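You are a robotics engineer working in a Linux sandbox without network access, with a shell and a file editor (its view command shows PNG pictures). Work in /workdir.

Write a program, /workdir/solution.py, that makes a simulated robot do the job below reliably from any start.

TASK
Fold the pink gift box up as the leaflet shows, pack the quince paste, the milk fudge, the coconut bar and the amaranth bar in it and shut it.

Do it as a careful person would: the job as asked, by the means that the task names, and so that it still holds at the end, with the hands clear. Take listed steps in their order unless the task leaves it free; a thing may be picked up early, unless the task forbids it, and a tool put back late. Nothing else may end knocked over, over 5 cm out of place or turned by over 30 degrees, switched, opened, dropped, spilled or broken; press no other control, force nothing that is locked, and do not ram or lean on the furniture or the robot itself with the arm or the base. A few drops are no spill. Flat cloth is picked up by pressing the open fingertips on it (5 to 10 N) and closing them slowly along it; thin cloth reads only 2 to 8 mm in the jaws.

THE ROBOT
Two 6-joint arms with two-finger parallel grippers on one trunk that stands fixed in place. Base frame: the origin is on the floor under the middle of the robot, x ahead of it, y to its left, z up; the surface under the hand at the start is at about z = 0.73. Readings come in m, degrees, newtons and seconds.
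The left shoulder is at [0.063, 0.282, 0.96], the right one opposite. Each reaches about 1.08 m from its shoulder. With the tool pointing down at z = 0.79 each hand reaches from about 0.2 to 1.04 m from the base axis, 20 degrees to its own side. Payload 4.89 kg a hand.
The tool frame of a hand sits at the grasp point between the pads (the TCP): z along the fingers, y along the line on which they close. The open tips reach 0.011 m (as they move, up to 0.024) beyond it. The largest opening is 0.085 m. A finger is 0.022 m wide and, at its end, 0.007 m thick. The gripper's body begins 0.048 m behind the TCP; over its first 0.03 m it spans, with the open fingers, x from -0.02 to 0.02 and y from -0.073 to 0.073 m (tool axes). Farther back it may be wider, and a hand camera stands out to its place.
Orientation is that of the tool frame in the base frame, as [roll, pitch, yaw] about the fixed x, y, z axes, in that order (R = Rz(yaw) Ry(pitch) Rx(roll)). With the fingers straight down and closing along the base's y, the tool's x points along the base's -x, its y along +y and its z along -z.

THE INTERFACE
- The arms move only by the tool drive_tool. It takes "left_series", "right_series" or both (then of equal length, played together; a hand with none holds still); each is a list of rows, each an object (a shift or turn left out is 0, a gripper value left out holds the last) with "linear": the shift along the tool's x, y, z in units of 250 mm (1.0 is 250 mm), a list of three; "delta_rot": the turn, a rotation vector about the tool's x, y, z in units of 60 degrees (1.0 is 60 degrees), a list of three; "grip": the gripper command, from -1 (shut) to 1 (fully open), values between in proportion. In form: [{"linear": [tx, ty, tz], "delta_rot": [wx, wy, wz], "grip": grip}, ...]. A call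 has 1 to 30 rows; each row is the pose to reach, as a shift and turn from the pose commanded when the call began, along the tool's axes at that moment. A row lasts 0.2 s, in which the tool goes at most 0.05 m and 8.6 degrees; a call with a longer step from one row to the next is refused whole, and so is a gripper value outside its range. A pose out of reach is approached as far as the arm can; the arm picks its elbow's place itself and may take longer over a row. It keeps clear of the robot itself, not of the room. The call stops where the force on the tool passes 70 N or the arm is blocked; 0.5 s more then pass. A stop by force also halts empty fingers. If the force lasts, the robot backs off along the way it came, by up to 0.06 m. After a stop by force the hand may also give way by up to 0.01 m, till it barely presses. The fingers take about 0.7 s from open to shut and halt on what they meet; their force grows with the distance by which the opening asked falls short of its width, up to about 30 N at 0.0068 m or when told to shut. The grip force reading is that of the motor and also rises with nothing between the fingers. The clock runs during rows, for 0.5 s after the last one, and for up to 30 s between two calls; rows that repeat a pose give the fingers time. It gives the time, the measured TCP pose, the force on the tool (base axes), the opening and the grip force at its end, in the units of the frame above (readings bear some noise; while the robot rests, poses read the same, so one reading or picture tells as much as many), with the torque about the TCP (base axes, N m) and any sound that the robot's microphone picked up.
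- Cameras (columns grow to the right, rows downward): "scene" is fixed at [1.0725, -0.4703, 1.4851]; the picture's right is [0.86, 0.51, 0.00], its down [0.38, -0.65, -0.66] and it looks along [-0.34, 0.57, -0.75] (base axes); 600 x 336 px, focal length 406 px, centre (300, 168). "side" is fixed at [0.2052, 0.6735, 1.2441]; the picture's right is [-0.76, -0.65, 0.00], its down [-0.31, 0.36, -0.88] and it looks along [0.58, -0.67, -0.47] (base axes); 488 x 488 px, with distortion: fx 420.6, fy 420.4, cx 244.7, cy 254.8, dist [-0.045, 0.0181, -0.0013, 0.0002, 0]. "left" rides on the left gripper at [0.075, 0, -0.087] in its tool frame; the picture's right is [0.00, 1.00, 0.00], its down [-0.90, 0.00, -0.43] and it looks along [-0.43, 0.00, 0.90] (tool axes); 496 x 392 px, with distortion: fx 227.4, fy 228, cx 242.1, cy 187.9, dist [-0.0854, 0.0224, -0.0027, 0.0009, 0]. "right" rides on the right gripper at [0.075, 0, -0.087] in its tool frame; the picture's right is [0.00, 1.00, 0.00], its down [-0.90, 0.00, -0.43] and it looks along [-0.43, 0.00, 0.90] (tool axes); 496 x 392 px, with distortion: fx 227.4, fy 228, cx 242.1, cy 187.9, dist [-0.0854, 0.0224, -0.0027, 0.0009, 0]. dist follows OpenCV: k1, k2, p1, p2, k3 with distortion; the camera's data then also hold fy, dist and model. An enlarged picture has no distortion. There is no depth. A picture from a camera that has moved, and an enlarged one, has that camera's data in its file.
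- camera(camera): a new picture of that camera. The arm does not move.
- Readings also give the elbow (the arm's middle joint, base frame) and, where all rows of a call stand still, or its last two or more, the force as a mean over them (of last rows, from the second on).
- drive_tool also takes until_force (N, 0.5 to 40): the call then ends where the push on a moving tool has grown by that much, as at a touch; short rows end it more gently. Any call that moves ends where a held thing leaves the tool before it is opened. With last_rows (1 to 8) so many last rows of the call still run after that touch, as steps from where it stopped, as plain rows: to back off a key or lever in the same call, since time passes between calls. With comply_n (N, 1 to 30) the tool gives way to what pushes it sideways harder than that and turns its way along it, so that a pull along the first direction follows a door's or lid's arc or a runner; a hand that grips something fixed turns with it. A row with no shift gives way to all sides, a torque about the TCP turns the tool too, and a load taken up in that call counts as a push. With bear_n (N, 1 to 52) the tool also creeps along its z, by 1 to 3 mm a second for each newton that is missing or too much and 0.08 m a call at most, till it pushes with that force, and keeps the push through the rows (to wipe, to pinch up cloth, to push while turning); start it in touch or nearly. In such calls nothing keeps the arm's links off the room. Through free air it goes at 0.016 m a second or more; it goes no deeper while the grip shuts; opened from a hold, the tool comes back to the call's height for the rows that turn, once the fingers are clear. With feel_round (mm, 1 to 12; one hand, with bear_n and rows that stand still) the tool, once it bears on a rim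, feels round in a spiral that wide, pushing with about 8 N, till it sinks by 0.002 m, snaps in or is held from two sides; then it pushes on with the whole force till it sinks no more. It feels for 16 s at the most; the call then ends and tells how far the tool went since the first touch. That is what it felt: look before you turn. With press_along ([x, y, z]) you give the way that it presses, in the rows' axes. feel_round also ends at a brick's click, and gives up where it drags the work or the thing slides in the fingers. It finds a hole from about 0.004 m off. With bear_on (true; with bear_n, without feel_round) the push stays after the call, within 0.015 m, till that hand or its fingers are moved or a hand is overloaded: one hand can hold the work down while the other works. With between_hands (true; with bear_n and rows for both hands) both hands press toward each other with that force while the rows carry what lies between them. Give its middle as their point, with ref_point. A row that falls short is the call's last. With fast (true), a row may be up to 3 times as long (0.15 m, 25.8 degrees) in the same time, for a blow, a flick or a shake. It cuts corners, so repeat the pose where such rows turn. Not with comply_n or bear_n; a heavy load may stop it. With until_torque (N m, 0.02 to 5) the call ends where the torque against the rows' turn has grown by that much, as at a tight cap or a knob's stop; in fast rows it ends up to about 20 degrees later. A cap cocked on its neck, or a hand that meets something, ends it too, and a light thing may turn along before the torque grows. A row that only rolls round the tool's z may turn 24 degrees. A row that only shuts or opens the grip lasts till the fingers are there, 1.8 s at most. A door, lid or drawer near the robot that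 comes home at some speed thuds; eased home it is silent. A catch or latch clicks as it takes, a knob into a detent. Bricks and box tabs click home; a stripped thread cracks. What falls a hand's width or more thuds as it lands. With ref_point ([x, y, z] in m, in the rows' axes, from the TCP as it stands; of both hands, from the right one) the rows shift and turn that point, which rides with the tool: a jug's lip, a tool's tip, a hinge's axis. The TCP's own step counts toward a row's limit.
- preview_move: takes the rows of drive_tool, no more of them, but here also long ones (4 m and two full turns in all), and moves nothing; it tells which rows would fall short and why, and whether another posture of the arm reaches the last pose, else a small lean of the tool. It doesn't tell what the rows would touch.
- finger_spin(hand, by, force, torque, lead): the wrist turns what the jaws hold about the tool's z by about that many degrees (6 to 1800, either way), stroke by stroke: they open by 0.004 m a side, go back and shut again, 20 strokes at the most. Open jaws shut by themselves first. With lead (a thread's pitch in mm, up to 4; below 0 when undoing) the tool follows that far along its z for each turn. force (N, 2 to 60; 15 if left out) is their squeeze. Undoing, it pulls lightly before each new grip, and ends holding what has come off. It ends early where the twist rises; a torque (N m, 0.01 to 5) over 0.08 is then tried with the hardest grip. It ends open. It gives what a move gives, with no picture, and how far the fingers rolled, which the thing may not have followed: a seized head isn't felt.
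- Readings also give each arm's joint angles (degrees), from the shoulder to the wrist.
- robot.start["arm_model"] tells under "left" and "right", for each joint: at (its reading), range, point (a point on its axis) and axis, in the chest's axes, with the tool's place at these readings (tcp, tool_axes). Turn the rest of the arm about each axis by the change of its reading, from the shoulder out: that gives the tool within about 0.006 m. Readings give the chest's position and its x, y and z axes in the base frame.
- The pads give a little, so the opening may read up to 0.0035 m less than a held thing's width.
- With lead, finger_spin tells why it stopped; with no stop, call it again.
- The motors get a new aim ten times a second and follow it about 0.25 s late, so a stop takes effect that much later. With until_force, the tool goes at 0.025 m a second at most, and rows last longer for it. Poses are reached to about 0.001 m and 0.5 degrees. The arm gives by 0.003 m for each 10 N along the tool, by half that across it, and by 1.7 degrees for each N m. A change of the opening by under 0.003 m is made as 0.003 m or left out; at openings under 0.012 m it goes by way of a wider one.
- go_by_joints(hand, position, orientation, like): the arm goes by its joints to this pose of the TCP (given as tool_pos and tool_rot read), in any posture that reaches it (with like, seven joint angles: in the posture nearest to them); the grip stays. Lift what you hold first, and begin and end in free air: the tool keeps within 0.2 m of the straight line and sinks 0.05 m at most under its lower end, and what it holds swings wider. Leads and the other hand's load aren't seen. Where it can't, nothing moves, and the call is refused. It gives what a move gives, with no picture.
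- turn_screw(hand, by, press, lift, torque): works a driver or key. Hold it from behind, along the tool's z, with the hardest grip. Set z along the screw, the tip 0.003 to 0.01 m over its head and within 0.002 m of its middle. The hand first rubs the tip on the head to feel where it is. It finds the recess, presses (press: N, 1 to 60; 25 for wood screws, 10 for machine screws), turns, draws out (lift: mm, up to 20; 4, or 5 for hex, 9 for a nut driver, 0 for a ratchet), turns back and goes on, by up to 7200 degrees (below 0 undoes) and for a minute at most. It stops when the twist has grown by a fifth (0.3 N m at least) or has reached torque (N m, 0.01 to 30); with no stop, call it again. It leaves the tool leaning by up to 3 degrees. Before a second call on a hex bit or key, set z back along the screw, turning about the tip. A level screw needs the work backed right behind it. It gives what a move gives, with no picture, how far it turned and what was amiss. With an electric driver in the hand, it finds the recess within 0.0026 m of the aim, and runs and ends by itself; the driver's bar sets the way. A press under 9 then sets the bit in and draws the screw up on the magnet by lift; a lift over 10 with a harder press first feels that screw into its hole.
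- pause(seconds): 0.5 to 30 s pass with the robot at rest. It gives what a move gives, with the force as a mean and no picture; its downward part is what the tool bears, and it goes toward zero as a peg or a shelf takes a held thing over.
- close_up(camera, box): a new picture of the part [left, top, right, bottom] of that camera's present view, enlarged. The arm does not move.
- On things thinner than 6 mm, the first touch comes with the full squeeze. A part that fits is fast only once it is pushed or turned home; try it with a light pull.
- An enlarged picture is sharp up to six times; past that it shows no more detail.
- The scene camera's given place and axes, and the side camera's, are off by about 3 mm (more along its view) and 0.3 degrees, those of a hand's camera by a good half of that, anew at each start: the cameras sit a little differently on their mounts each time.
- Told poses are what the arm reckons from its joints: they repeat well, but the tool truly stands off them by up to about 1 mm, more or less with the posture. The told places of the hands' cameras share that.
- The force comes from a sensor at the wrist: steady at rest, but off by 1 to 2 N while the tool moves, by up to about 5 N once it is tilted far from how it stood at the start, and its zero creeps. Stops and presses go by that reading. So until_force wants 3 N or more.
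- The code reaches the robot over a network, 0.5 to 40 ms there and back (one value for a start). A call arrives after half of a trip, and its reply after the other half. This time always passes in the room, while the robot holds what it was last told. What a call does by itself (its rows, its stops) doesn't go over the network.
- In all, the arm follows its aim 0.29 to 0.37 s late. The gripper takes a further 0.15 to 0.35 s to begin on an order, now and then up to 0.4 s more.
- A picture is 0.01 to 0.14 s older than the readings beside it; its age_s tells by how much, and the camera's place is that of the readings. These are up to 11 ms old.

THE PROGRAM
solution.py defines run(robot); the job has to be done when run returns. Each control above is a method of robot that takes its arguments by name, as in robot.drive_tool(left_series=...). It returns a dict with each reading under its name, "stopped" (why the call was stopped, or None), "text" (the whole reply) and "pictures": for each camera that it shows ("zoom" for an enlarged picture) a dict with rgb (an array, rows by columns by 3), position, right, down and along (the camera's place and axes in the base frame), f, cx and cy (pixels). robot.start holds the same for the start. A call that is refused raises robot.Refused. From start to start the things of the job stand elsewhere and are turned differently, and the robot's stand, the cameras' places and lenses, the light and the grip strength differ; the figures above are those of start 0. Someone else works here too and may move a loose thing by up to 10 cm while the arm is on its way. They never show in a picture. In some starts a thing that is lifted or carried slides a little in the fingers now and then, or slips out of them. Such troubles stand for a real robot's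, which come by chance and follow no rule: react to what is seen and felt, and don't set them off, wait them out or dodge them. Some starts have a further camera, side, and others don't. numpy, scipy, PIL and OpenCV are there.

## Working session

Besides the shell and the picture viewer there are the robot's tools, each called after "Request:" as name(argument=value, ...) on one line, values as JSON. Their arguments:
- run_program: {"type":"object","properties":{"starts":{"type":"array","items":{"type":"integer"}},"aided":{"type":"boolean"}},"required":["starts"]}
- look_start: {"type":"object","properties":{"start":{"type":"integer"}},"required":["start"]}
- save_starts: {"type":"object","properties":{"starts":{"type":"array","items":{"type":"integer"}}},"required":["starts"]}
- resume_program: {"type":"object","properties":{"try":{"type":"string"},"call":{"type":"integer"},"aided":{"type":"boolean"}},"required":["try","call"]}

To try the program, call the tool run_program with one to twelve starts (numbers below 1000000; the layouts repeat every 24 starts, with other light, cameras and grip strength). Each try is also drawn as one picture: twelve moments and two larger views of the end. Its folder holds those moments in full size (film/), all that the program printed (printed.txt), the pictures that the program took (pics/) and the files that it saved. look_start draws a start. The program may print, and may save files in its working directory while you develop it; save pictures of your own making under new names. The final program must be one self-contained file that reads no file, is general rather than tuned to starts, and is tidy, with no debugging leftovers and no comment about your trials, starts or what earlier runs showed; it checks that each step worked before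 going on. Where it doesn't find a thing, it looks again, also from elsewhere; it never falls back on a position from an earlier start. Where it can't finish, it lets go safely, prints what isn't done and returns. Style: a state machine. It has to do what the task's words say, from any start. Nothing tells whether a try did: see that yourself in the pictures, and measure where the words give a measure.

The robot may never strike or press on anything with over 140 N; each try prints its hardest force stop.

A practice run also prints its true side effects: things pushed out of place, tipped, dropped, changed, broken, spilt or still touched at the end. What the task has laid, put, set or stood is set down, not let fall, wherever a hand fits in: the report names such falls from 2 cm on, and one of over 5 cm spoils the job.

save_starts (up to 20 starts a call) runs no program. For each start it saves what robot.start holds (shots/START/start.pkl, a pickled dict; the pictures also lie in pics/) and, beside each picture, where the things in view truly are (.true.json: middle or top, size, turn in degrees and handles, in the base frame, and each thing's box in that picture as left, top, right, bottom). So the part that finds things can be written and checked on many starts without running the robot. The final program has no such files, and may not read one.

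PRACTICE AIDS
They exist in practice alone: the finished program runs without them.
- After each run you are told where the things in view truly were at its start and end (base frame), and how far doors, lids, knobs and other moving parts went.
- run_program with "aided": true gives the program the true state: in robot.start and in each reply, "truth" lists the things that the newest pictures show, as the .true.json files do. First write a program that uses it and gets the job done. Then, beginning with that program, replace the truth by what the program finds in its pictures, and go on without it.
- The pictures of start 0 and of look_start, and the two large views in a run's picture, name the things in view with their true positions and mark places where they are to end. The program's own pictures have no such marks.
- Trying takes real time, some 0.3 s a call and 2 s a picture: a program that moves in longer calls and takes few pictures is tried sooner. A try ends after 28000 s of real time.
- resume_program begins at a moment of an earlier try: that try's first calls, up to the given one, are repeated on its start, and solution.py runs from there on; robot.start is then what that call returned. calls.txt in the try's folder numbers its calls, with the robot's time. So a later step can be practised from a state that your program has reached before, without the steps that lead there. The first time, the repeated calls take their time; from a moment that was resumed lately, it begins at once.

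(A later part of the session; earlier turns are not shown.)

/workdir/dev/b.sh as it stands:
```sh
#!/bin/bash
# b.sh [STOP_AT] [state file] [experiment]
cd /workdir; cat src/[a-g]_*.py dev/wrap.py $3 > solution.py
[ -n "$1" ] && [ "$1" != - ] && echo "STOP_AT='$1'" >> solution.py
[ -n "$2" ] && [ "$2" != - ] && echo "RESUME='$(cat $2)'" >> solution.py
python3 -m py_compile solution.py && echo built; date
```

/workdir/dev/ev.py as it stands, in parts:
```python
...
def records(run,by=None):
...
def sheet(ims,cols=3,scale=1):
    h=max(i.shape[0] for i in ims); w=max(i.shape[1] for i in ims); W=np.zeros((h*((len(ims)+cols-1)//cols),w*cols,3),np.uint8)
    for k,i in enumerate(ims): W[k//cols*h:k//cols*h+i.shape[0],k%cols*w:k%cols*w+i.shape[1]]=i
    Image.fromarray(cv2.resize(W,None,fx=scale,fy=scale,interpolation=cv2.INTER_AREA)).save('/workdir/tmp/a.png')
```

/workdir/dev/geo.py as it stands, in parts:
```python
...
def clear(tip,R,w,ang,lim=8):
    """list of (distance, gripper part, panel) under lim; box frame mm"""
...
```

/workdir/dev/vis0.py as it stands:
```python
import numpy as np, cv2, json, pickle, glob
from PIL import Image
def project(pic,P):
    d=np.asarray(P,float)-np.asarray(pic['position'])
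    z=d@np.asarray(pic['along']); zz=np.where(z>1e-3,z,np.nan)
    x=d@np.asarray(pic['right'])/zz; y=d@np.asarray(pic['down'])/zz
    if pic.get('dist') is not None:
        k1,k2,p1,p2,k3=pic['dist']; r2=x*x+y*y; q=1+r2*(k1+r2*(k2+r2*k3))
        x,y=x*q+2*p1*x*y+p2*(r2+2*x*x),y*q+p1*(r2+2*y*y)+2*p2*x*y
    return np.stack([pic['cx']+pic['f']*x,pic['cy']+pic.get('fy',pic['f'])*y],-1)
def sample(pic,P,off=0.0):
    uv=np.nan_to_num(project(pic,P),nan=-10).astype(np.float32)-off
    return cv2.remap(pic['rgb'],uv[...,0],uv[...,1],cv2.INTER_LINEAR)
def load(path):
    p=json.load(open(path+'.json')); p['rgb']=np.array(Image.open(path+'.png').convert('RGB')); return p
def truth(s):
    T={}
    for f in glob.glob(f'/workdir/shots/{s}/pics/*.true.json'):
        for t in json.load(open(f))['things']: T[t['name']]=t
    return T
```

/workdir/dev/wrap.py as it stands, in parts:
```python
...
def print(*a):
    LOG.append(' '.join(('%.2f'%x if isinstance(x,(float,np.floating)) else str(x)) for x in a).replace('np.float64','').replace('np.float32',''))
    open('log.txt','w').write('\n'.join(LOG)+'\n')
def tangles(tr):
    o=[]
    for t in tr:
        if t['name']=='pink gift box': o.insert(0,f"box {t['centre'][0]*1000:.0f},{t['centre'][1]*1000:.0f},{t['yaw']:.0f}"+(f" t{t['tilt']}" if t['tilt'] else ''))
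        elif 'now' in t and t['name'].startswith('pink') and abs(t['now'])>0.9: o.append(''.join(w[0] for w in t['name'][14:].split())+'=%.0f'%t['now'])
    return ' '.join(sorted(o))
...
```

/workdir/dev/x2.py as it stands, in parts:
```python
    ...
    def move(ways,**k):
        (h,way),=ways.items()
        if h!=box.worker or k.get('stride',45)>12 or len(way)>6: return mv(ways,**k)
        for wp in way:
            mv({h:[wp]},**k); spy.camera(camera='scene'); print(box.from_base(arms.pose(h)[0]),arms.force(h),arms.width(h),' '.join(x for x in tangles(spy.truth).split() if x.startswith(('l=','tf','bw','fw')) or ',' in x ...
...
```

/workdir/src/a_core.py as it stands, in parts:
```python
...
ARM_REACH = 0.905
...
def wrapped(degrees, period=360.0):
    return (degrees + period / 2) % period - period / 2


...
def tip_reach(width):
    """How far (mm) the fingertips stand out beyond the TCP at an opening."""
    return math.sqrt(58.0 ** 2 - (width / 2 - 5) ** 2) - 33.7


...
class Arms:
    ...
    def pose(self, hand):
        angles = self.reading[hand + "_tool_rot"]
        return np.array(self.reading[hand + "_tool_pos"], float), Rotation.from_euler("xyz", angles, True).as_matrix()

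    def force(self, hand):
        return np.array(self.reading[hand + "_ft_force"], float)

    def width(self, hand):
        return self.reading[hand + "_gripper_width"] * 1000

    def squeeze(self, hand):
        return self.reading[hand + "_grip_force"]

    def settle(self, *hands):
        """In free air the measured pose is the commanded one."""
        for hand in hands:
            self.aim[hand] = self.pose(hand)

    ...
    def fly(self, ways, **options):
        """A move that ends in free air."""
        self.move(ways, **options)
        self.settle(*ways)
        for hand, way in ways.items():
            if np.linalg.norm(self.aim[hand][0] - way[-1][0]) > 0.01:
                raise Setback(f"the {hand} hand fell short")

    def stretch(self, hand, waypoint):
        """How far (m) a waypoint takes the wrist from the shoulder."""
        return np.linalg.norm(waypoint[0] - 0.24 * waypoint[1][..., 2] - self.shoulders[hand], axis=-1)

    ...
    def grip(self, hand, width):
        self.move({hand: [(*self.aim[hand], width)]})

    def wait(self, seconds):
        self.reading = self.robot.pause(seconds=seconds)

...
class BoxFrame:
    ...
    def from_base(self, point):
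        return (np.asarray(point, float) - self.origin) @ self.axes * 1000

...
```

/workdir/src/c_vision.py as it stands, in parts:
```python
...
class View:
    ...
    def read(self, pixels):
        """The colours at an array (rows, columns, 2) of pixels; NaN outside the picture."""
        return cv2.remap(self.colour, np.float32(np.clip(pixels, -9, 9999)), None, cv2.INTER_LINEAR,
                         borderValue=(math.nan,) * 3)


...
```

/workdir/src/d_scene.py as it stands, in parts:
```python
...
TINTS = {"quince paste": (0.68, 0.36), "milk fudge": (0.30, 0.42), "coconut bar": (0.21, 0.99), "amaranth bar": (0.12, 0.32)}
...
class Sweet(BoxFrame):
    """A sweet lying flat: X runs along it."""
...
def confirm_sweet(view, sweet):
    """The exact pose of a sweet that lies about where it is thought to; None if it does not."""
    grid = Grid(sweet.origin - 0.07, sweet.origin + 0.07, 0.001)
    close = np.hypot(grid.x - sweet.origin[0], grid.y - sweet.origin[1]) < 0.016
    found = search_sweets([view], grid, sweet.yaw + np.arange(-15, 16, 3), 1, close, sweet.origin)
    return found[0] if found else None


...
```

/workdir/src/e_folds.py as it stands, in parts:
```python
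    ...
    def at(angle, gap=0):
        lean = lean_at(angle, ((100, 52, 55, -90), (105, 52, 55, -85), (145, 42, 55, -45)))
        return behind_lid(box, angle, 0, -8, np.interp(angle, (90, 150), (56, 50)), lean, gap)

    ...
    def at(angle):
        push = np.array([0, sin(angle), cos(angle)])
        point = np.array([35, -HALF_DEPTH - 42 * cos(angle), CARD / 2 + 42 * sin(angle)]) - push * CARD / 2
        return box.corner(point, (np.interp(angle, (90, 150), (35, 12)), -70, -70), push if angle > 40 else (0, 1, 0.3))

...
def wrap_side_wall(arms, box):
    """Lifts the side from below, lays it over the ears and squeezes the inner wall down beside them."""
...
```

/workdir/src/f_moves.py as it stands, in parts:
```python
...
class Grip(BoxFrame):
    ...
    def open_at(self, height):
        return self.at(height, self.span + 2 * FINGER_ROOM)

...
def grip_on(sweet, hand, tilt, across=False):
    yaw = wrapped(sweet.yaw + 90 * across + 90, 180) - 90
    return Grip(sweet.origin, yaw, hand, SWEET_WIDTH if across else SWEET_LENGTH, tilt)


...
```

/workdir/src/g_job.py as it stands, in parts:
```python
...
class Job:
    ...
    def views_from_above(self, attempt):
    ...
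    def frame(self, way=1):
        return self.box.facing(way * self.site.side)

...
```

```bash
cd /workdir; for s in 1 12; do echo "=== $s"; cut -c1-230 runs/045_start$s/log.txt; done; head -30 runs/045_start3/log.txt | cut -c1-230
```

```text
=== 1
[0s #2] SURVEY  | T box 737,99,-124
agreement 0.59
inspect 0.80 {'left': array([ 0.47, -0.53,  4.9 ,  0.15,  0.03,  0.07]), 'right': array([ 0.68, -0.12,  1.08,  0.12,  0.07, -0.21])}
   site [642.  80.] -90.00 -1 qui[714. 440.]0.53e2 mil[ 980. -126.]0.48e5 coc[ 760. -178.]0.78e2 ama[998. 226.]0.39e7
[15s #17] PARK box 737.5,97.9,-124.3 | T box 737,99,-124
   pick 28 milk fudge right 58.00 18 (array([ 979., -126.]), -93) w=55.6 F=6.4 | T ([0.975, -0.126, 0.739], -92.0) [ 0.21 -3.99  9.  ]
[37s #32] SURVEY box 737.5,97.9,-124.3 | T box 737,99,-124
agreement 0.88
   site [642.  80.] -90.00 -1 qui[714. 440.]0.52e2 mil[ 910. -156.]0.49e4 coc[ 760. -180.]0.78e2 ama[996. 224.]0.40e6
[41s #37] PARK box 737.5,97.0,-124.3 | T box 737,99,-124
   pick 48 coconut bar right 34.00 6 (array([ 762., -183.]), -147) w=34.4 F=12.0 | T ([0.758, -0.179, 0.739], -55.0) [ 1.18 -5.53  9.  ]
[64s #52] SURVEY box 737.5,97.0,-124.3 | T box 737,99,-124
agreement 0.87
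   site [642.  80.] -90.00 -1 qui[714. 440.]0.52e2 mil[ 910. -156.]0.48e4 coc[ 816. -156.]0.75e3 ama[996. 224.]0.39e6
[68s #57] PARK box 737.8,97.2,-124.3 | T box 737,99,-124
   pick 68 amaranth bar left 34.00 18 (array([1000.,  226.]), -90) w=32.0 F=14.5 | T ([0.991, 0.227, 0.739], 178.0) [-1. -9.  9.]
   ! 69 set_aside/carry stopped in row 3 (left hand): the held thing left the tool; the commanded pose is now the measured one
^^^^
  File "solution.py", line 1333, in work
    state = getattr(self, state.name.lower())()
  File "solution.py", line 1423, in wrapper
    r=f()
  File "solution.py", line 1218, in park
    set_aside(self.arms, grip, self.parking_place(name, grip))
    ~~~~~~~~~^^^^^^^^^^^^^^^^^^^^^^^^^^^^^^^^^^^^^^^^^^^^^^^^^
  File "solution.py", line 995, in set_aside
    carry(arms, grip, [grip.at(28), goal.at(28)])
    ~~~~~^^^^^^^^^^^^^^^^^^^^^^^^^^^^^^^^^^^^^^^^
  File "solution.py", line 989, in carry
    arms.fly({grip.hand: way}, carrying=True, **options)
    ~~~~~~~~^^^^^^^^^^^^^^^^^^^^^^^^^^^^^^^^^^^^^^^^^^^^
  File "solution.py", line 145, in fly
    self.move(ways, **options)
    ~~~~~~~~~^^^^^^^^^^^^^^^^^
  File "solution.py", line 137, in move
    raise Slip(stopped)
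<run_path>.Slip: stopped in row 3 (left hand): the held thing left the tool; the commanded pose is now the measured one

[87s #69] end
=== 12
[0s #2] SURVEY  | T box 721,50,-53
agreement 0.72
inspect 0.88 {'left': array([-2.82, -0.9 ,  1.74,  0.1 ,  0.17, -0.01]), 'right': array([-1.82, -0.62,  0.56,  0.09, -0.09,  0.24])}
   site [592. -20.] -90.00 1 qui[824. 200.]0.51e2 mil[ 802. -272.]0.53e1 coc[ 640. -236.]0.96e2 ama[658. 340.]0.47e2
[15s #17] PARK box 720.2,50.4,-53.3 | T box 721,50,-53
   pick 29 quince paste left 34.00 6 (array([824., 205.]), -15) w=28.9 F=4.0 | T ([0.822, 0.201, 0.741], 76.0) [-0.9  -4.38 11.  ]
[37s #33] SURVEY box 720.2,50.4,-53.3 | T box 721,50,-53
agreement 0.95
   site [592. -20.] -90.00 1 qui[734. 278.]0.62e0 mil[ 804. -272.]0.53e2 coc[ 640. -236.]0.96e2 ama[658. 340.]0.47e2
[42s #38] PARK box 720.1,50.3,-53.3 | T box 721,50,-53
   pick 49 milk fudge right 58.00 6 (array([ 802., -273.]), -150) w=55.9 F=8.6 | T ([0.802, -0.273, 0.739], -148.0) [0. 0. 9.]
   ! 50 set_aside/carry stopped in row 5 (right hand): the held thing left the tool; the commanded pose is now the measured one
^^^
  File "solution.py", line 1333, in work
    state = getattr(self, state.name.lower())()
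  File "solution.py", line 1423, in wrapper
    r=f()
  File "solution.py", line 1218, in park
    set_aside(self.arms, grip, self.parking_place(name, grip))
    ~~~~~~~~~^^^^^^^^^^^^^^^^^^^^^^^^^^^^^^^^^^^^^^^^^^^^^^^^^
  File "solution.py", line 995, in set_aside
    carry(arms, grip, [grip.at(28), goal.at(28)])
    ~~~~~^^^^^^^^^^^^^^^^^^^^^^^^^^^^^^^^^^^^^^^^
  File "solution.py", line 989, in carry
    arms.fly({grip.hand: way}, carrying=True, **options)
    ~~~~~~~~^^^^^^^^^^^^^^^^^^^^^^^^^^^^^^^^^^^^^^^^^^^^
  File "solution.py", line 145, in fly
    self.move(ways, **options)
    ~~~~~~~~~^^^^^^^^^^^^^^^^^
  File "solution.py", line 137, in move
    raise Slip(stopped)
<run_path>.Slip: stopped in row 5 (right hand): the held thing left the tool; the commanded pose is now the measured one

[60s #50] end
[0s #2] SURVEY  | T box 699,-19,-123
agreement 0.85
inspect 0.88 {'left': array([-2.61,  0.09,  2.39, -0.12, -0.06,  0.29]), 'right': array([-0.52, -0.87,  0.9 , -0.07, -0.13,  0.15])}
   site [541.96 -20.  ] -90.11 1 qui[632. 258.]0.70e2 mil[ 848. -210.]0.50e2 coc[ 696. -296.]0.85e1 ama[714. 278.]0.48e1
[14s #17] PARK box 698.6,-19.2,-123.2 | T box 699,-19,-123
   pick 26 milk fudge right 34.00 6 None w=58.4 F=0.1 | T ([0.847, -0.208, 0.741], 121.0) None
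[28s #26] SURVEY box 698.6,-19.2,-123.2 | T box 699,-19,-123
agreement 0.96
   site [541.96 -20.  ] -90.11 1 qui[632. 258.]0.69e2 mil[ 848. -210.]0.49e2 coc[ 698. -298.]0.85e1 ama[714. 276.]0.48e1
[32s #31] PARK box 698.8,-19.3,-123.2 | T box 699,-19,-123
   pick 40 milk fudge right 34.00 6 None w=58.4 F=0.0 | T ([0.847, -0.208, 0.741], 121.0) None
[47s #40] SURVEY box 698.8,-19.3,-123.2 | T box 699,-19,-123
agreement 0.96
   site [541.96 -20.  ] -90.11 1 qui[630. 258.]0.69e1 mil[ 848. -210.]0.49e2 coc[ 698. -298.]0.82e1 ama[714. 276.]0.48e1
[52s #45] PARK box 698.4,-19.4,-123.2 | T box 699,-19,-123
   pick 54 milk fudge right 34.00 6 None w=58.4 F=0.1 | T ([0.847, -0.208, 0.741], 121.0) None
[65s #54] SURVEY box 698.4,-19.4,-123.2 | T box 699,-19,-123
agreement 0.96
   site [541.96 -20.  ] -90.11 1 qui[630. 258.]0.70e1 mil[ 848. -210.]0.49e2 coc[ 698. -298.]0.83e1 ama[714. 278.]0.48e1
[69s #59] PARK box 698.6,-19.3,-123.2 | T box 699,-19,-123
   pick 68 milk fudge right 34.00 6 None w=58.4 F=0.0 | T ([0.847, -0.208, 0.741], 121.0) None
[84s #68] SURVEY box 698.6,-19.3,-123.2 | T box 699,-19,-123
agreement 0.96
   site [541.96 -20.  ] -90.11 1 qui[630. 258.]0.70e1 mil[ 848. -210.]0.50e2 coc[ 698. -298.]0.84e1 ama[714. 278.]0.48e1
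[88s #73] PARK box 698.6,-19.3,-123.2 | T box 699,-19,-123
   pick 82 milk fudge right 34.00 6 None w=58.4 F=0.1 | T ([0.847, -0.208, 0.741], 121.0) None
[104s #82] SURVEY box 698.6,-19.3,-123.2 | T box 699,-19,-123
agreement 0.96
   site [541.96 -20.  ] -90.11 1 qui[630. 258.]0.71e1 mil[ 848. -210.]0.49e2 coc[ 698. -298.]0.84e1 ama[714. 278.]0.49e1
[108s #87] PARK box 698.6,-19.3,-123.2 | T box 699,-19,-123
```

```bash
cd /workdir; ls runs/045_start2/film | head -20; sed -n 210,224p runs/045_start2/calls.txt | cut -c1-260; echo; sed -n 224,236p runs/045_start0/calls.txt | cut -c1-260; cat dev/vt.py; cat dev/mont.py
```

```text
00_0s.png
01_26s.png
02_48s.png
03_76s.png
04_104s.png
05_127s.png
06_169s.png
07_203s.png
08_251s.png
09_315s.png
10_372s.png
11_441s.png
210 343.9 s close_up
211 346.0 s drive_tool
212 349.5 s drive_tool
213 352.1 s drive_tool
214 355.6 s drive_tool
215 357.3 s drive_tool
216 364.2 s drive_tool
217 366.1 s drive_tool
218 367.0 s drive_tool
219 368.1 s drive_tool
220 370.4 s drive_tool
221 371.7 s drive_tool
222 372.9 s drive_tool
223 374.2 s drive_tool
224 375.2 s pause

224 366.4 s close_up
225 369.4 s drive_tool
226 372.8 s drive_tool
227 374.7 s drive_tool
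228 378.0 s drive_tool
229 378.9 s drive_tool
230 380.6 s drive_tool
231 382.5 s drive_tool
232 383.8 s drive_tool
233 384.8 s drive_tool
234 387.1 s drive_tool
235 388.4 s drive_tool
236 390.2 s drive_tool
import sys,time; sys.path.insert(0,'/workdir/dev')
from vis0 import sample,load,truth,pickle,json,glob,Image
import os
for f in sorted(glob.glob('/workdir/src/[a-d]_*.py')): exec(compile(open(f).read(),f,'exec'))
np.set_printoptions(precision=2,suppress=True,linewidth=200)
def overlay(pic,view,box,ang,marks=None,k=2):
    im=cv2.resize(pic['rgb'],None,fx=k,fy=k,interpolation=cv2.INTER_CUBIC)
    for o in folded(box,ang,OUTLINES).values(): cv2.polylines(im,[np.int32(((view.project(o)+.5)*k-.5)*16)],True,(0,255,255),1,cv2.LINE_AA,4)
    if marks:
        for p in marks[2][marks[1]]: cv2.circle(im,tuple(np.int32(((p+.5)*k-.5)*16)),24,(255,255,0),-1,cv2.LINE_AA,4)
    return im
import sys,glob
from PIL import Image, ImageDraw
def mont(files,out,cols=3,scale=1.0):
    ims=[Image.open(f).convert('RGB') for f in files]
    w=max(i.width for i in ims); h=max(i.height for i in ims)
    rows=(len(ims)+cols-1)//cols
    W=Image.new('RGB',(w*cols,h*rows))
    for k,(im,f) in enumerate(zip(ims,files)):
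        ImageDraw.Draw(im).text((3,3),f.split('/')[-1],fill=(255,255,0))
        W.paste(im,((k%cols)*w,(k//cols)*h))
    if scale!=1: W=W.resize((int(W.width*scale),int(W.height*scale)),Image.LANCZOS)
    W.save(out)
if __name__=='__main__':
    mont(sys.argv[3:],'/workdir/tmp/a.png',int(sys.argv[1]),float(sys.argv[2]))
```

View /workdir/runs/045_start2/film.png

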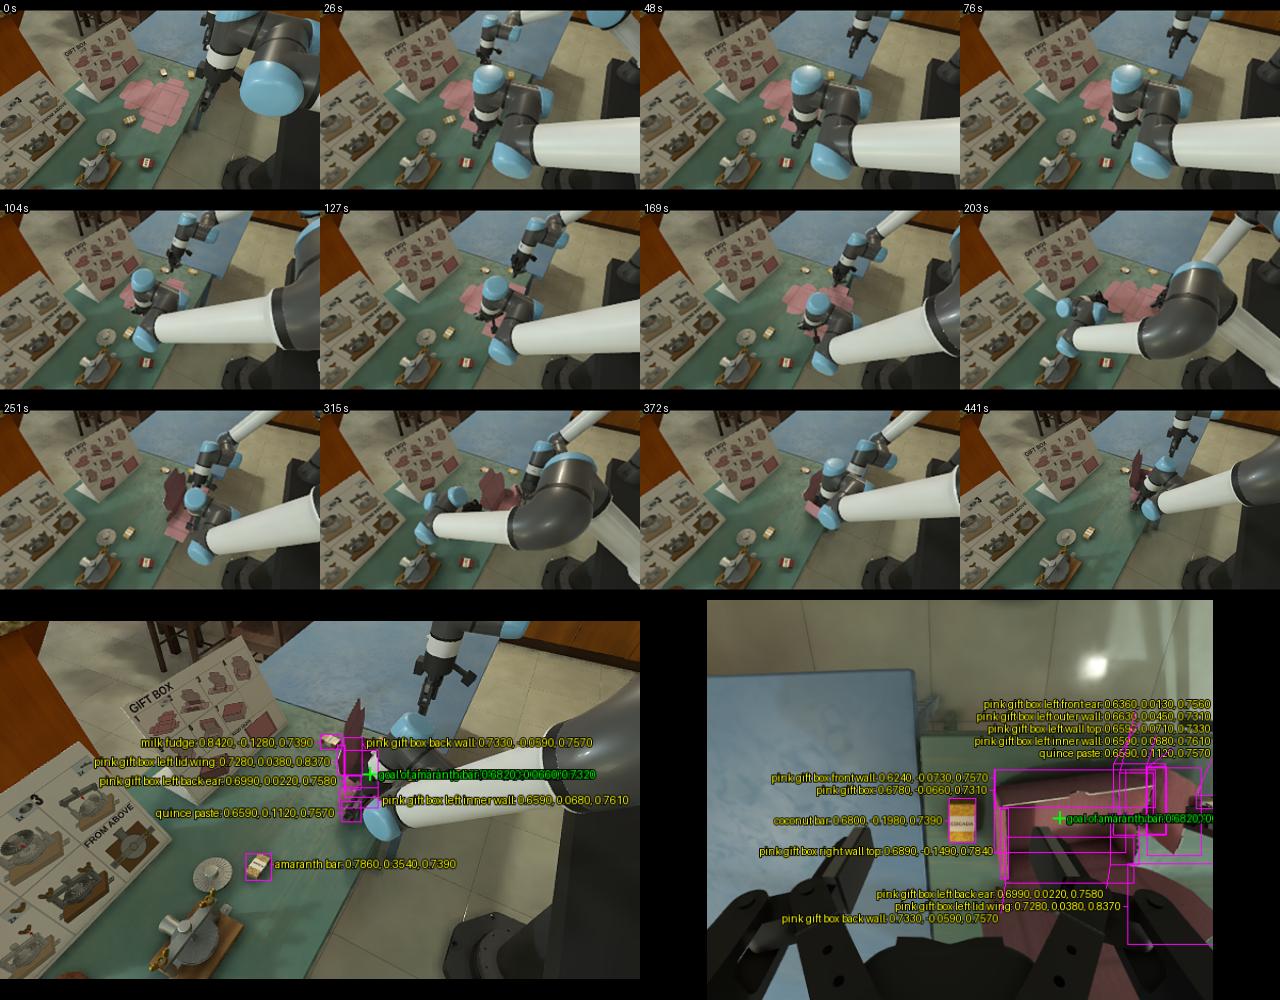

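```bash
cd /workdir; cat > dev/x50.py <<'E'

def trace(job,spy,hand,box,cam=None,every=1):
    arms=job.arms; move=arms.move
    def slow(ways,*a,**k):
        if hand not in ways or k.get('bear_n') or getattr(slow,'busy',0): return move(ways,*a,**k)
        slow.busy=1
        try:
            W=ways[hand]
            for i in range(0,len(W),every):
                move({hand:W[i:i+every]},*a,**k)
                f=arms.force(hand); p,ax=arms.pose(hand)
                for c in (cam or [hand]): spy.camera(camera=c)
                T={t['name']:t for t in spy.T.values()}
                print(f'  {spy.n}',box.from_base(p+ax[:,2]*tip_reach(arms.width(hand))/1000).round(),f'w{arms.width(hand):.0f}','F',(f@box.axes).round(1),tangles(T.values()))
                spy.T.clear()
        finally: slow.busy=0
    arms.move=slow
def experiment(job,spy):
    box=job.frame(); job.arms.settle(box.worker)
    trace(job,spy,box.worker,box)
    print(wrap_side_wall(job.arms,box))
E
dev/b.sh - runs/045_start17/state_175.b64 dev/x50.py
```

```text
built
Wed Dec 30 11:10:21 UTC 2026
```

Request:
resume_program(try="045_start17", call=183, aided=true)

```text
start 17: the program ran to its end; ended at 345 s after 75 calls; force stops 0; side effects: sweets box front is still touched; sweets box left inner is still touched; picture: runs/046_start17/film.png
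truly, at the start (base frame, m): pink gift box middle [0.683, 0.07, 0.731], turned -73.0 degrees; quince paste middle [0.619, 0.22, 0.741], turned 143.0 degrees; pink gift box inside top [0.687, 0.071, 0.732], turned -73.0 degrees; milk fudge middle [0.68, -0.213, 0.739], turned 40.0 degrees; coconut bar middle [0.88, -0.169, 0.739], turned 116.0 degrees; amaranth bar middle [0.762, 0.316, 0.739], turned -148.0 degrees; pink gift box left inner wall middle [0.634, 0.231, 0.731], turned to 0.0 degrees (shut 90.0, open 0.0); brass wing nut middle [0.79, 0.447, 0.83], turned -90.0 degrees; pink gift box left wall top middle [0.642, 0.205, 0.731], turned to 0.0 degrees (shut 90.0, open 0.0); pink gift box left outer wall middle [0.65, 0.177, 0.731], turned to -0.0 degrees (shut 90.0, open 0.0); pink gift box left back ear middle [0.727, 0.195, 0.731], turned to 0.0 degrees (shut 90.0, open 0.0); pink gift box left front ear middle [0.577, 0.15, 0.731], turned to -0.0 degrees (shut 90.0, open 0.0); mill bridge middle [0.79, 0.511, 0.819], turned -90.0 degrees; pink gift box left lid wing middle [0.808, 0.209, 0.731], turned to 0.0 degrees (shut 90.0, open 0.0); pink gift box back wall middle [0.759, 0.093, 0.731], turned to -0.0 degrees (shut 90.0, open 0.0); new grinding disc middle [0.87, 0.371, 0.742], turned -90.0 degrees
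truly, at the end (base frame, m): pink gift box middle [0.61, 0.014, 0.735], turned -106.0 degrees; quince paste middle [0.62, 0.309, 0.739], turned 175.0 degrees; pink gift box inside top [0.614, 0.013, 0.736], turned -106.0 degrees; milk fudge middle [0.698, -0.245, 0.739], turned 5.0 degrees; coconut bar middle [0.88, -0.169, 0.739], turned 116.0 degrees; amaranth bar middle [0.762, 0.316, 0.739], turned -148.0 degrees; pink gift box right front ear middle [0.559, -0.058, 0.763], turned to 91.5 degrees (shut 90.0, open 0.0); pink gift box front wall middle [0.559, 0.028, 0.765], turned to 87.7 degrees (shut 90.0, open 0.0); pink gift box left front ear middle [0.604, 0.101, 0.763], turned to 94.0 degrees (shut 90.0, open 0.0); pink gift box left inner wall middle [0.645, 0.117, 0.808], turned to 0.7 degrees (shut 90.0, open 0.0); pink gift box left wall top middle [0.644, 0.123, 0.781], turned to 43.5 degrees (shut 90.0, open 0.0); pink gift box left outer wall middle [0.639, 0.11, 0.757], turned to 56.6 degrees (shut 90.0, open 0.0); pink gift box right back ear middle [0.62, -0.077, 0.759], turned to 86.5 degrees (shut 90.0, open 0.0); pink gift box right outer wall middle [0.579, -0.094, 0.736], turned to 0.3 degrees (shut 90.0, open 0.0); pink gift box left back ear middle [0.665, 0.085, 0.759], turned to 89.8 degrees (shut 90.0, open 0.0); pink gift box left lid wing middle [0.702, 0.089, 0.836], turned to 0.0 degrees (shut 90.0, open 0.0)
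truly, parts that move: pink gift box left inner wall turns from 90 (shut) to 0 (open) degrees: 0 at the start, 0 to 16.1 on the way, 0.7 at the end; pink gift box left wall top turns from 90 (shut) to 0 (open) degrees: 0 at the start, -0.1 to 106.2 on the way, 43.5 at the end; pink gift box left outer wall turns from 90 (shut) to 0 (open) degrees: -0 at the start, -0 to 60.8 on the way, 56.6 at the end; pink gift box left back ear turns from 90 (shut) to 0 (open) degrees: 0 at the start, -28.8 to 153.4 on the way, 89.8 at the end; pink gift box left front ear turns from 90 (shut) to 0 (open) degrees: -0 at the start, -29.3 to 161 on the way, 94 at the end; pink gift box left lid wing turns from 90 (shut) to 0 (open) degrees: 0 at the start, 0 to 0 on the way, 0 at the end; pink gift box back wall turns from 90 (shut) to 0 (open) degrees: -0 at the start, -0.7 to 150.4 on the way, 86.2 at the end; pink gift box right outer wall turns from 90 (shut) to 0 (open) degrees: -0 at the start, -0 to 0.4 on the way, 0.3 at the end
```

```bash
cd /workdir; cut -c1-200 runs/046_start17/log.txt; ls runs/046_start17/pics | head -50 | tr '\n' ' '
```

```text
  179 [212. -62.  69.] w0 F [ 0.6 -0.2  1.8] box 595,32,-90 bw=87 fw=90 l=2 lfe=94 rbe=87 rfe=92
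  181 [208. -63. -15.] w0 F [ 0.6 -0.6  2. ] box 596,32,-90 bw=87 fw=90 lfe=94 rbe=87 rfe=92
  183 [192. -44. -14.] w0 F [ 2.3 -2.7  1.4] box 598,30,-91 bw=86 fw=90 lfe=94 rbe=87 rfe=92
  185 [193. -44.  -4.] w0 F [-0.2 -3.3  0.8] box 597,31,-91 bw=86 fw=90 lfe=94 low=5 lwt=1 rbe=87 rfe=92
  187 [189. -44.  17.] w0 F [-0.1 -2.8  0.6] box 598,30,-91 t1 bw=86 fw=89 lfe=94 liw=3 low=12 lwt=4 rbe=87 rfe=92
  189 [181. -43.  38.] w0 F [ 1.1 -2.6  0. ] box 598,30,-92 t1 bw=86 fw=89 lfe=94 liw=5 low=22 lwt=6 rbe=87 rfe=92
  191 [177. -38.  48.] w11 F [ 1.9 -5.   1. ] box 600,28,-93 t1 bw=86 fw=88 lfe=94 liw=6 low=30 lwt=7 rbe=87 rfe=92
  193 [171. -31.  56.] w22 F [ 2.9 -6.4  2.2] box 602,27,-94 t1 bw=86 fw=88 lfe=94 liw=6 low=38 lwt=7 rbe=87 rfe=92
  195 [164. -26.  63.] w33 F [ 4.  -6.9  2.7] box 602,24,-97 t1 bw=86 fw=89 lfe=94 liw=6 low=45 lwt=7 rbe=87 rfe=92
  197 [156. -20.  67.] w44 F [ 3.8 -7.3  2.7] box 604,22,-99 t1 bw=86 fw=89 lfe=94 liw=9 low=48 lwt=9 rbe=87 rfe=92
  199 [147. -14.  70.] w56 F [ 3.4 -8.9  2.8] box 605,20,-101 t2 bw=86 fw=89 lfe=94 liw=9 low=53 lwt=10 rbe=87 rfe=92
  201 [132.  -8.  75.] w56 F [ 4.6 -9.2  3.1] box 607,18,-103 t2 bw=86 fw=89 lfe=94 liw=11 low=56 lwt=11 rbe=87 rfe=92
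  203 [116.  -8.  77.] w57 F [  4.5 -11.1   3.2] box 607,18,-104 t3 fw=89 lbe=90 lfe=94 liw=15 low=58 lwt=16 rbe=87 rfe=92
  205 [108.  -9.  78.] w57 F [  4.6 -10.9   2.5] box 608,18,-104 t3 fw=88 lbe=90 lfe=94 liw=15 low=60 lwt=19 rbe=87 rfe=92
  207 [99. -8. 77.] w57 F [  4.9 -12.2   2.5] box 609,17,-104 t3 fw=88 lbe=90 lfe=94 liw=16 low=61 lwt=26 rbe=87 rfe=92
  209 [90. -9. 73.] w58 F [  4.5 -12.7   2.2] box 609,16,-105 t3 fw=87 lbe=90 lfe=94 liw=16 low=59 lwt=37 rbe=87 rfe=92
  211 [ 84. -10.  68.] w57 F [  5.4 -13.5   3.7] box 610,15,-105 t3 fw=87 lbe=90 lfe=94 liw=15 low=57 lwt=49 rbe=87 rfe=92
  213 [80. -9. 61.] w57 F [  4.7 -11.9   2.5] box 611,13,-106 t3 fw=86 lbe=90 lfe=94 liw=12 low=54 lwt=62 rbe=87 rfe=92
  215 [ 77. -11.  53.] w57 F [  5.8 -14.1   2.1] box 612,13,-106 t3 fw=86 lbe=90 lfe=94 liw=14 low=52 lwt=72 rbe=87 rfe=92
  217 [ 74. -11.  45.] w57 F [  5.7 -15.1   2.3] box 612,13,-107 t3 fw=86 lbe=90 lfe=94 liw=13 low=51 lwt=82 rbe=87 rfe=92
  219 [ 73. -11.  37.] w57 F [  6.7 -15.3   2.8] box 613,12,-107 t3 fw=85 lbe=90 lfe=94 liw=13 low=50 lwt=90 rbe=87 rfe=92
  221 [ 70. -11.  29.] w57 F [  7.1 -16.3   2.6] box 614,12,-108 t3 fw=84 lbe=90 lfe=94 liw=12 low=51 lwt=98 rbe=87 rfe=92
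  223 [ 66. -11.  27.] w50 F [  7.  -14.7   2.6] box 614,11,-108 t2 fw=84 lbe=90 lfe=94 liw=11 low=50 lwt=101 rbe=87 rfe=92
  225 [ 67. -10.  25.] w45 F [  0.1 -14.4   6.8] box 614,11,-108 t1 fw=84 lbe=90 lfe=94 liw=12 low=46 lwt=102 rbe=87 rfe=92
  227 [70. -9. 20.] w40 F [  0.2 -12.4   7.1] box 613,12,-109 t1 fw=86 lbe=90 lfe=94 liw=12 low=39 lwt=104 rbe=87 rfe=92
  229 [73. -9. 15.] w35 F [  0.8 -12.    8.1] box 611,11,-110 fw=89 lbe=90 lfe=94 liw=12 low=35 lwt=106 rbe=86 rfe=92
  231 [75. -8. 14.] w35 F [ -2.2 -12.3  11.1] box 611,11,-110 fw=90 lbe=90 lfe=94 liw=12 low=32 lwt=106 rbe=86 rfe=92
  233 [75. -8. 14.] w35 F [ -1.9 -12.2  11.4] box 611,11,-110 fw=90 lbe=90 lfe=94 liw=12 low=32 lwt=106 rbe=86 rfe=92
  235 [81. -8. 14.] w35 F [-4.7 -8.5  9.3] box 609,12,-110 fw=91 lbe=90 lfe=94 liw=12 low=27 lwt=106 rbe=86 rfe=92
  237 [81. -8. 14.] w35 F [-4.4 -8.7  9.3] box 609,12,-110 fw=91 lbe=90 lfe=94 liw=12 low=27 lwt=106 rbe=86 rfe=92
  239 [81. -8. 14.] w35 F [-4.6 -8.4  9.3] box 609,12,-110 fw=91 lbe=90 lfe=94 liw=12 low=27 lwt=106 rbe=86 rfe=92
  241 [81. -8. 14.] w35 F [-4.5 -8.7  9.3] box 609,12,-110 fw=91 lbe=90 lfe=94 liw=12 low=27 lwt=106 rbe=86 rfe=92
  243 [81. -8. 14.] w35 F [-4.3 -8.8  9.4] box 609,12,-110 fw=91 lbe=90 lfe=94 liw=12 low=27 lwt=106 rbe=86 rfe=92
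  245 [82. -9. 14.] w35 F [ -3.  -12.4  12.6] box 609,13,-109 fw=90 lbe=90 lfe=94 liw=10 low=27 lwt=106 rbe=86 rfe=92
  247 [82. -9. 14.] w35 F [ -3.  -12.2  12.2] box 609,13,-109 fw=90 lbe=90 lfe=94 liw=10 low=27 lwt=106 rbe=86 rfe=92
   ! 248 wrap_side_wall/slow stopped in row 3 (left hand): the held thing left the tool; the commanded pose is now the measured one
  250 [83. -6. 63.] w35 F [ 2.3 -9.2 -0.9] box 610,14,-106 t5 fw=88 lbe=90 lfe=94 low=57 lwt=44 rbe=86 rfe=92
35.10
[345s #250] end
216_zoom.json 216_zoom.png 217_left.json 217_left.png 218_right.json 218_right.png 220_left.json 220_left.png 222_left.json 222_left.png 224_left.json 224_left.png 226_left.json 226_left.png 228_left.json 228_left.png 230_left.json 230_left.png 232_left.json 232_left.png 234_left.json 234_left.png 236_left.json 236_left.png 239_left.json 239_left.png 241_left.json 241_left.png 243_left.json 243_left.png 245_left.json 245_left.png 247_left.json 247_left.png 249_left.json 249_left.png 251_left.json 251_left.png 253_left.json 253_left.png 255_left.json 255_left.png 257_left.json 257_left.png 259_left.json 259_left.png 261_left.json 261_left.png 263_left.json 263_left.png 
```

```bash
cd /workdir; python3 - <<'E'
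import json,glob,collections
S=collections.defaultdict(collections.Counter)
for f in glob.glob('shots/*/pics/*.true.json'):
    d=json.load(open(f)); d=d if isinstance(d,list) else d.get('things',d)
    for t in d:
        if t['name'].split()[0] in('quince','milk','coconut','amaranth'): S[t['name']][tuple(t['size'])]+=1
for k,v in S.items(): print(k,v)
E
cat > dev/sw.py <<'E'
exec(open('/workdir/dev/ev.py').read())
def sweet_looks(runs):
    out=[]
    for run in runs:
        for r in records(run,'pick_up'):
            r['run']=run
            c=r['view']; 
            # the sweet looked at: nearest to the hand
            hp=np.array(r['arms'][r['hand']][0]); name=min(r['sweets'],key=lambda n:np.linalg.norm(np.array(r['sweets'][n][0])[:2]-hp[:2]))
            t=[t for t in r['truth'] if t['name']==name]
            r['name']=name; r['t']=t[0] if t else None; r['guess']=Sweet(*r['sweets'][name][:2]); out.append(r)
    return out
E
python3 - <<'E'
exec(open('/workdir/dev/sw.py').read())
L=sweet_looks(['runs/045_start3'])[:1]+sweet_looks(['runs/045_start17'])+sweet_looks(['runs/045_start1'])[2:]
ims=[]
for r in L:
    f=confirm_sweet(r['view'],r['guess']); t=r['t']
    print(r['run'],r['n'],r['name'],t and t['centre'],f and (Sweet(t['centre'],t['yaw']).from_base(f.origin)[:2],round(wrapped(f.yaw-t['yaw'],180)),round(float(f.score),2)),r['pic']['rgb'].shape)
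    im=r['pic']['rgb'].copy(); cv2.putText(im,f"{r['n']}",(5,20),0,.7,(255,255,0),2); ims.append(cv2.resize(im,(320,260)))
sheet([ims[i] for i in (0,1,2,3,4,7,8,9,10,11,-3,-1)],4)
E
```

```text
quince paste Counter({(0.058, 0.034, 0.017): 96})
milk fudge Counter({(0.058, 0.034, 0.017): 96})
coconut bar Counter({(0.058, 0.034, 0.017): 96})
amaranth bar Counter({(0.058, 0.034, 0.017): 96})
runs/045_start3 22 milk fudge [0.847, -0.208, 0.741] (array([-4.46,  0.35]), -1, 0.38) (388, 496, 3)
runs/045_start17 22 quince paste [0.619, 0.22, 0.741] (array([-0.2, -1.4]), 1, 0.51) (388, 496, 3)
runs/045_start17 25 quince paste [0.619, 0.22, 0.741] (array([-1., -2.]), 1, 0.43) (388, 496, 3)
runs/045_start17 39 quince paste [0.62, 0.219, 0.741] (array([-0.22, -1.4 ]), 0, 0.51) (388, 496, 3)
runs/045_start17 42 quince paste [0.62, 0.219, 0.741] (array([-1.03, -1.98]), 0, 0.43) (388, 496, 3)
runs/045_start17 60 milk fudge [0.68, -0.213, 0.739] (array([-0.,  0.]), -1, 0.61) (388, 496, 3)
runs/045_start17 63 milk fudge [0.68, -0.213, 0.739] (array([-0.64, -0.77]), -1, 0.44) (388, 496, 3)
runs/045_start17 229 quince paste [0.62, 0.309, 0.739] (array([0.91, 1.08]), 2, 0.7) (388, 496, 3)
runs/045_start17 232 quince paste [0.657, 0.369, 0.739] None (388, 496, 3)
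runs/045_start17 243 quince paste [0.657, 0.369, 0.739] (array([-0.14,  0.99]), 2, 0.63) (388, 496, 3)
runs/045_start17 246 quince paste [0.657, 0.369, 0.739] (array([0.71, 2.12]), -1, 0.6) (388, 496, 3)
runs/045_start17 260 quince paste [0.657, 0.369, 0.739] (array([-0.99, -0.16]), 0, 0.53) (388, 496, 3)
runs/045_start17 263 quince paste [0.657, 0.369, 0.739] (array([ 0.16, -0.99]), 0, 0.52) (388, 496, 3)
runs/045_start17 277 quince paste [0.657, 0.369, 0.739] (array([-0.83, -1.14]), 0, 0.52) (388, 496, 3)
runs/045_start17 280 quince paste [0.657, 0.369, 0.739] (array([-0.67, -2.13]), 0, 0.5) (388, 496, 3)
runs/045_start1 42 coconut bar [0.758, -0.179, 0.739] (array([4.18, 0.74]), 1, 0.83) (388, 496, 3)
runs/045_start1 45 coconut bar [0.758, -0.179, 0.739] (array([5.57, 0.98]), -2, 0.55) (388, 496, 3)
runs/045_start1 62 amaranth bar [0.991, 0.227, 0.739] (array([-7.  , -0.24]), -1, 0.54) (388, 496, 3)
runs/045_start1 65 amaranth bar [0.991, 0.227, 0.739] (array([-9.03,  0.69]), 2, 0.5) (388, 496, 3)
```

View /workdir/tmp/a.png

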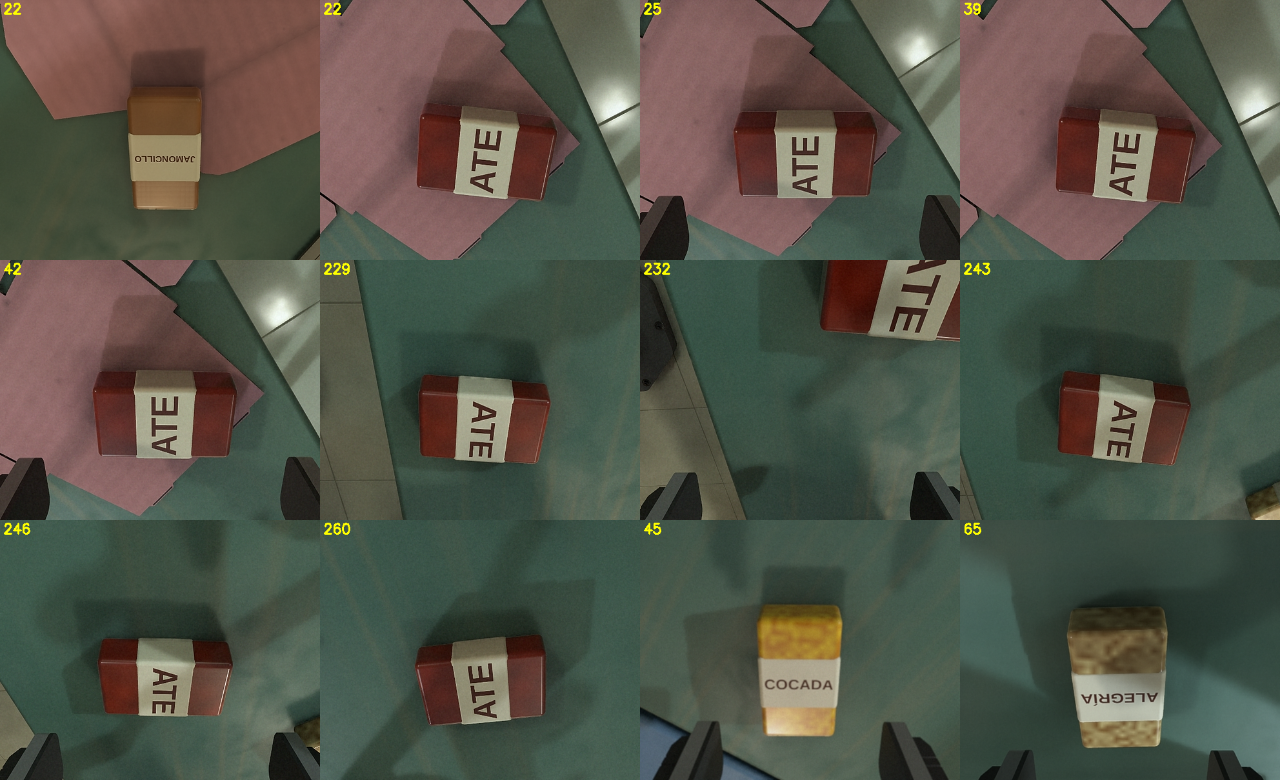

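```bash
cd /workdir; cat > dev/x51.py <<'E'

def experiment(job,spy):
    arms=job.arms
    job.views_from_above(0)
    box=[t for t in spy.T.values() if t['name']=='pink gift box'][0]
    deep=abs(box['yaw']+116)<1
    for name in TINTS:
        t=spy.T[name]; s=Sweet((*t['centre'][:2],.73),t['yaw']); hand='left' if s.origin[1]>0 else 'right'
        g=grip_on(s,hand,6)
        if arms.stretch(hand,g.at(100))>ARM_REACH: g=grip_on(s,hand,25)
        arms.fly({hand:[g.open_at(130),g.open_at(30)]}); arms.fly({hand:[g.open_at(0)]},stride=16)
        o=[]
        arms.move({hand:[(*g.at(0)[:2],64)]})
        for ask in ((60,57,54,51,48,45,42,30) if deep else (58,55,52,49)):
            arms.grip(hand,ask); a=(arms.width(hand),arms.squeeze(hand)); arms.wait(1.5); o.append(f'{ask}:{a[0]:.1f}/{a[1]:.1f}>{arms.width(hand):.1f}/{arms.squeeze(hand):.1f}')
        print(name,*o)
        arms.move({hand:[g.at(20)]}); o=[]
        for k in range(3):
            spy.camera(camera=hand); t=spy.T[name]; o.append((g.from_base(t['centre']).round(),t['size'],round(arms.width(hand),1),arms.squeeze(hand))); arms.wait(3)
        print('   ',*o)
        arms.move({hand:[g.at(0.5)]},stride=14); arms.move({hand:[g.open_at(0.5)]}); arms.fly({hand:[g.open_at(130)]})
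        spy.camera(camera=hand); print('   ',spy.T[name])
E
dev/b.sh - - dev/x51.py
```

```text
built
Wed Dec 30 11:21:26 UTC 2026
```

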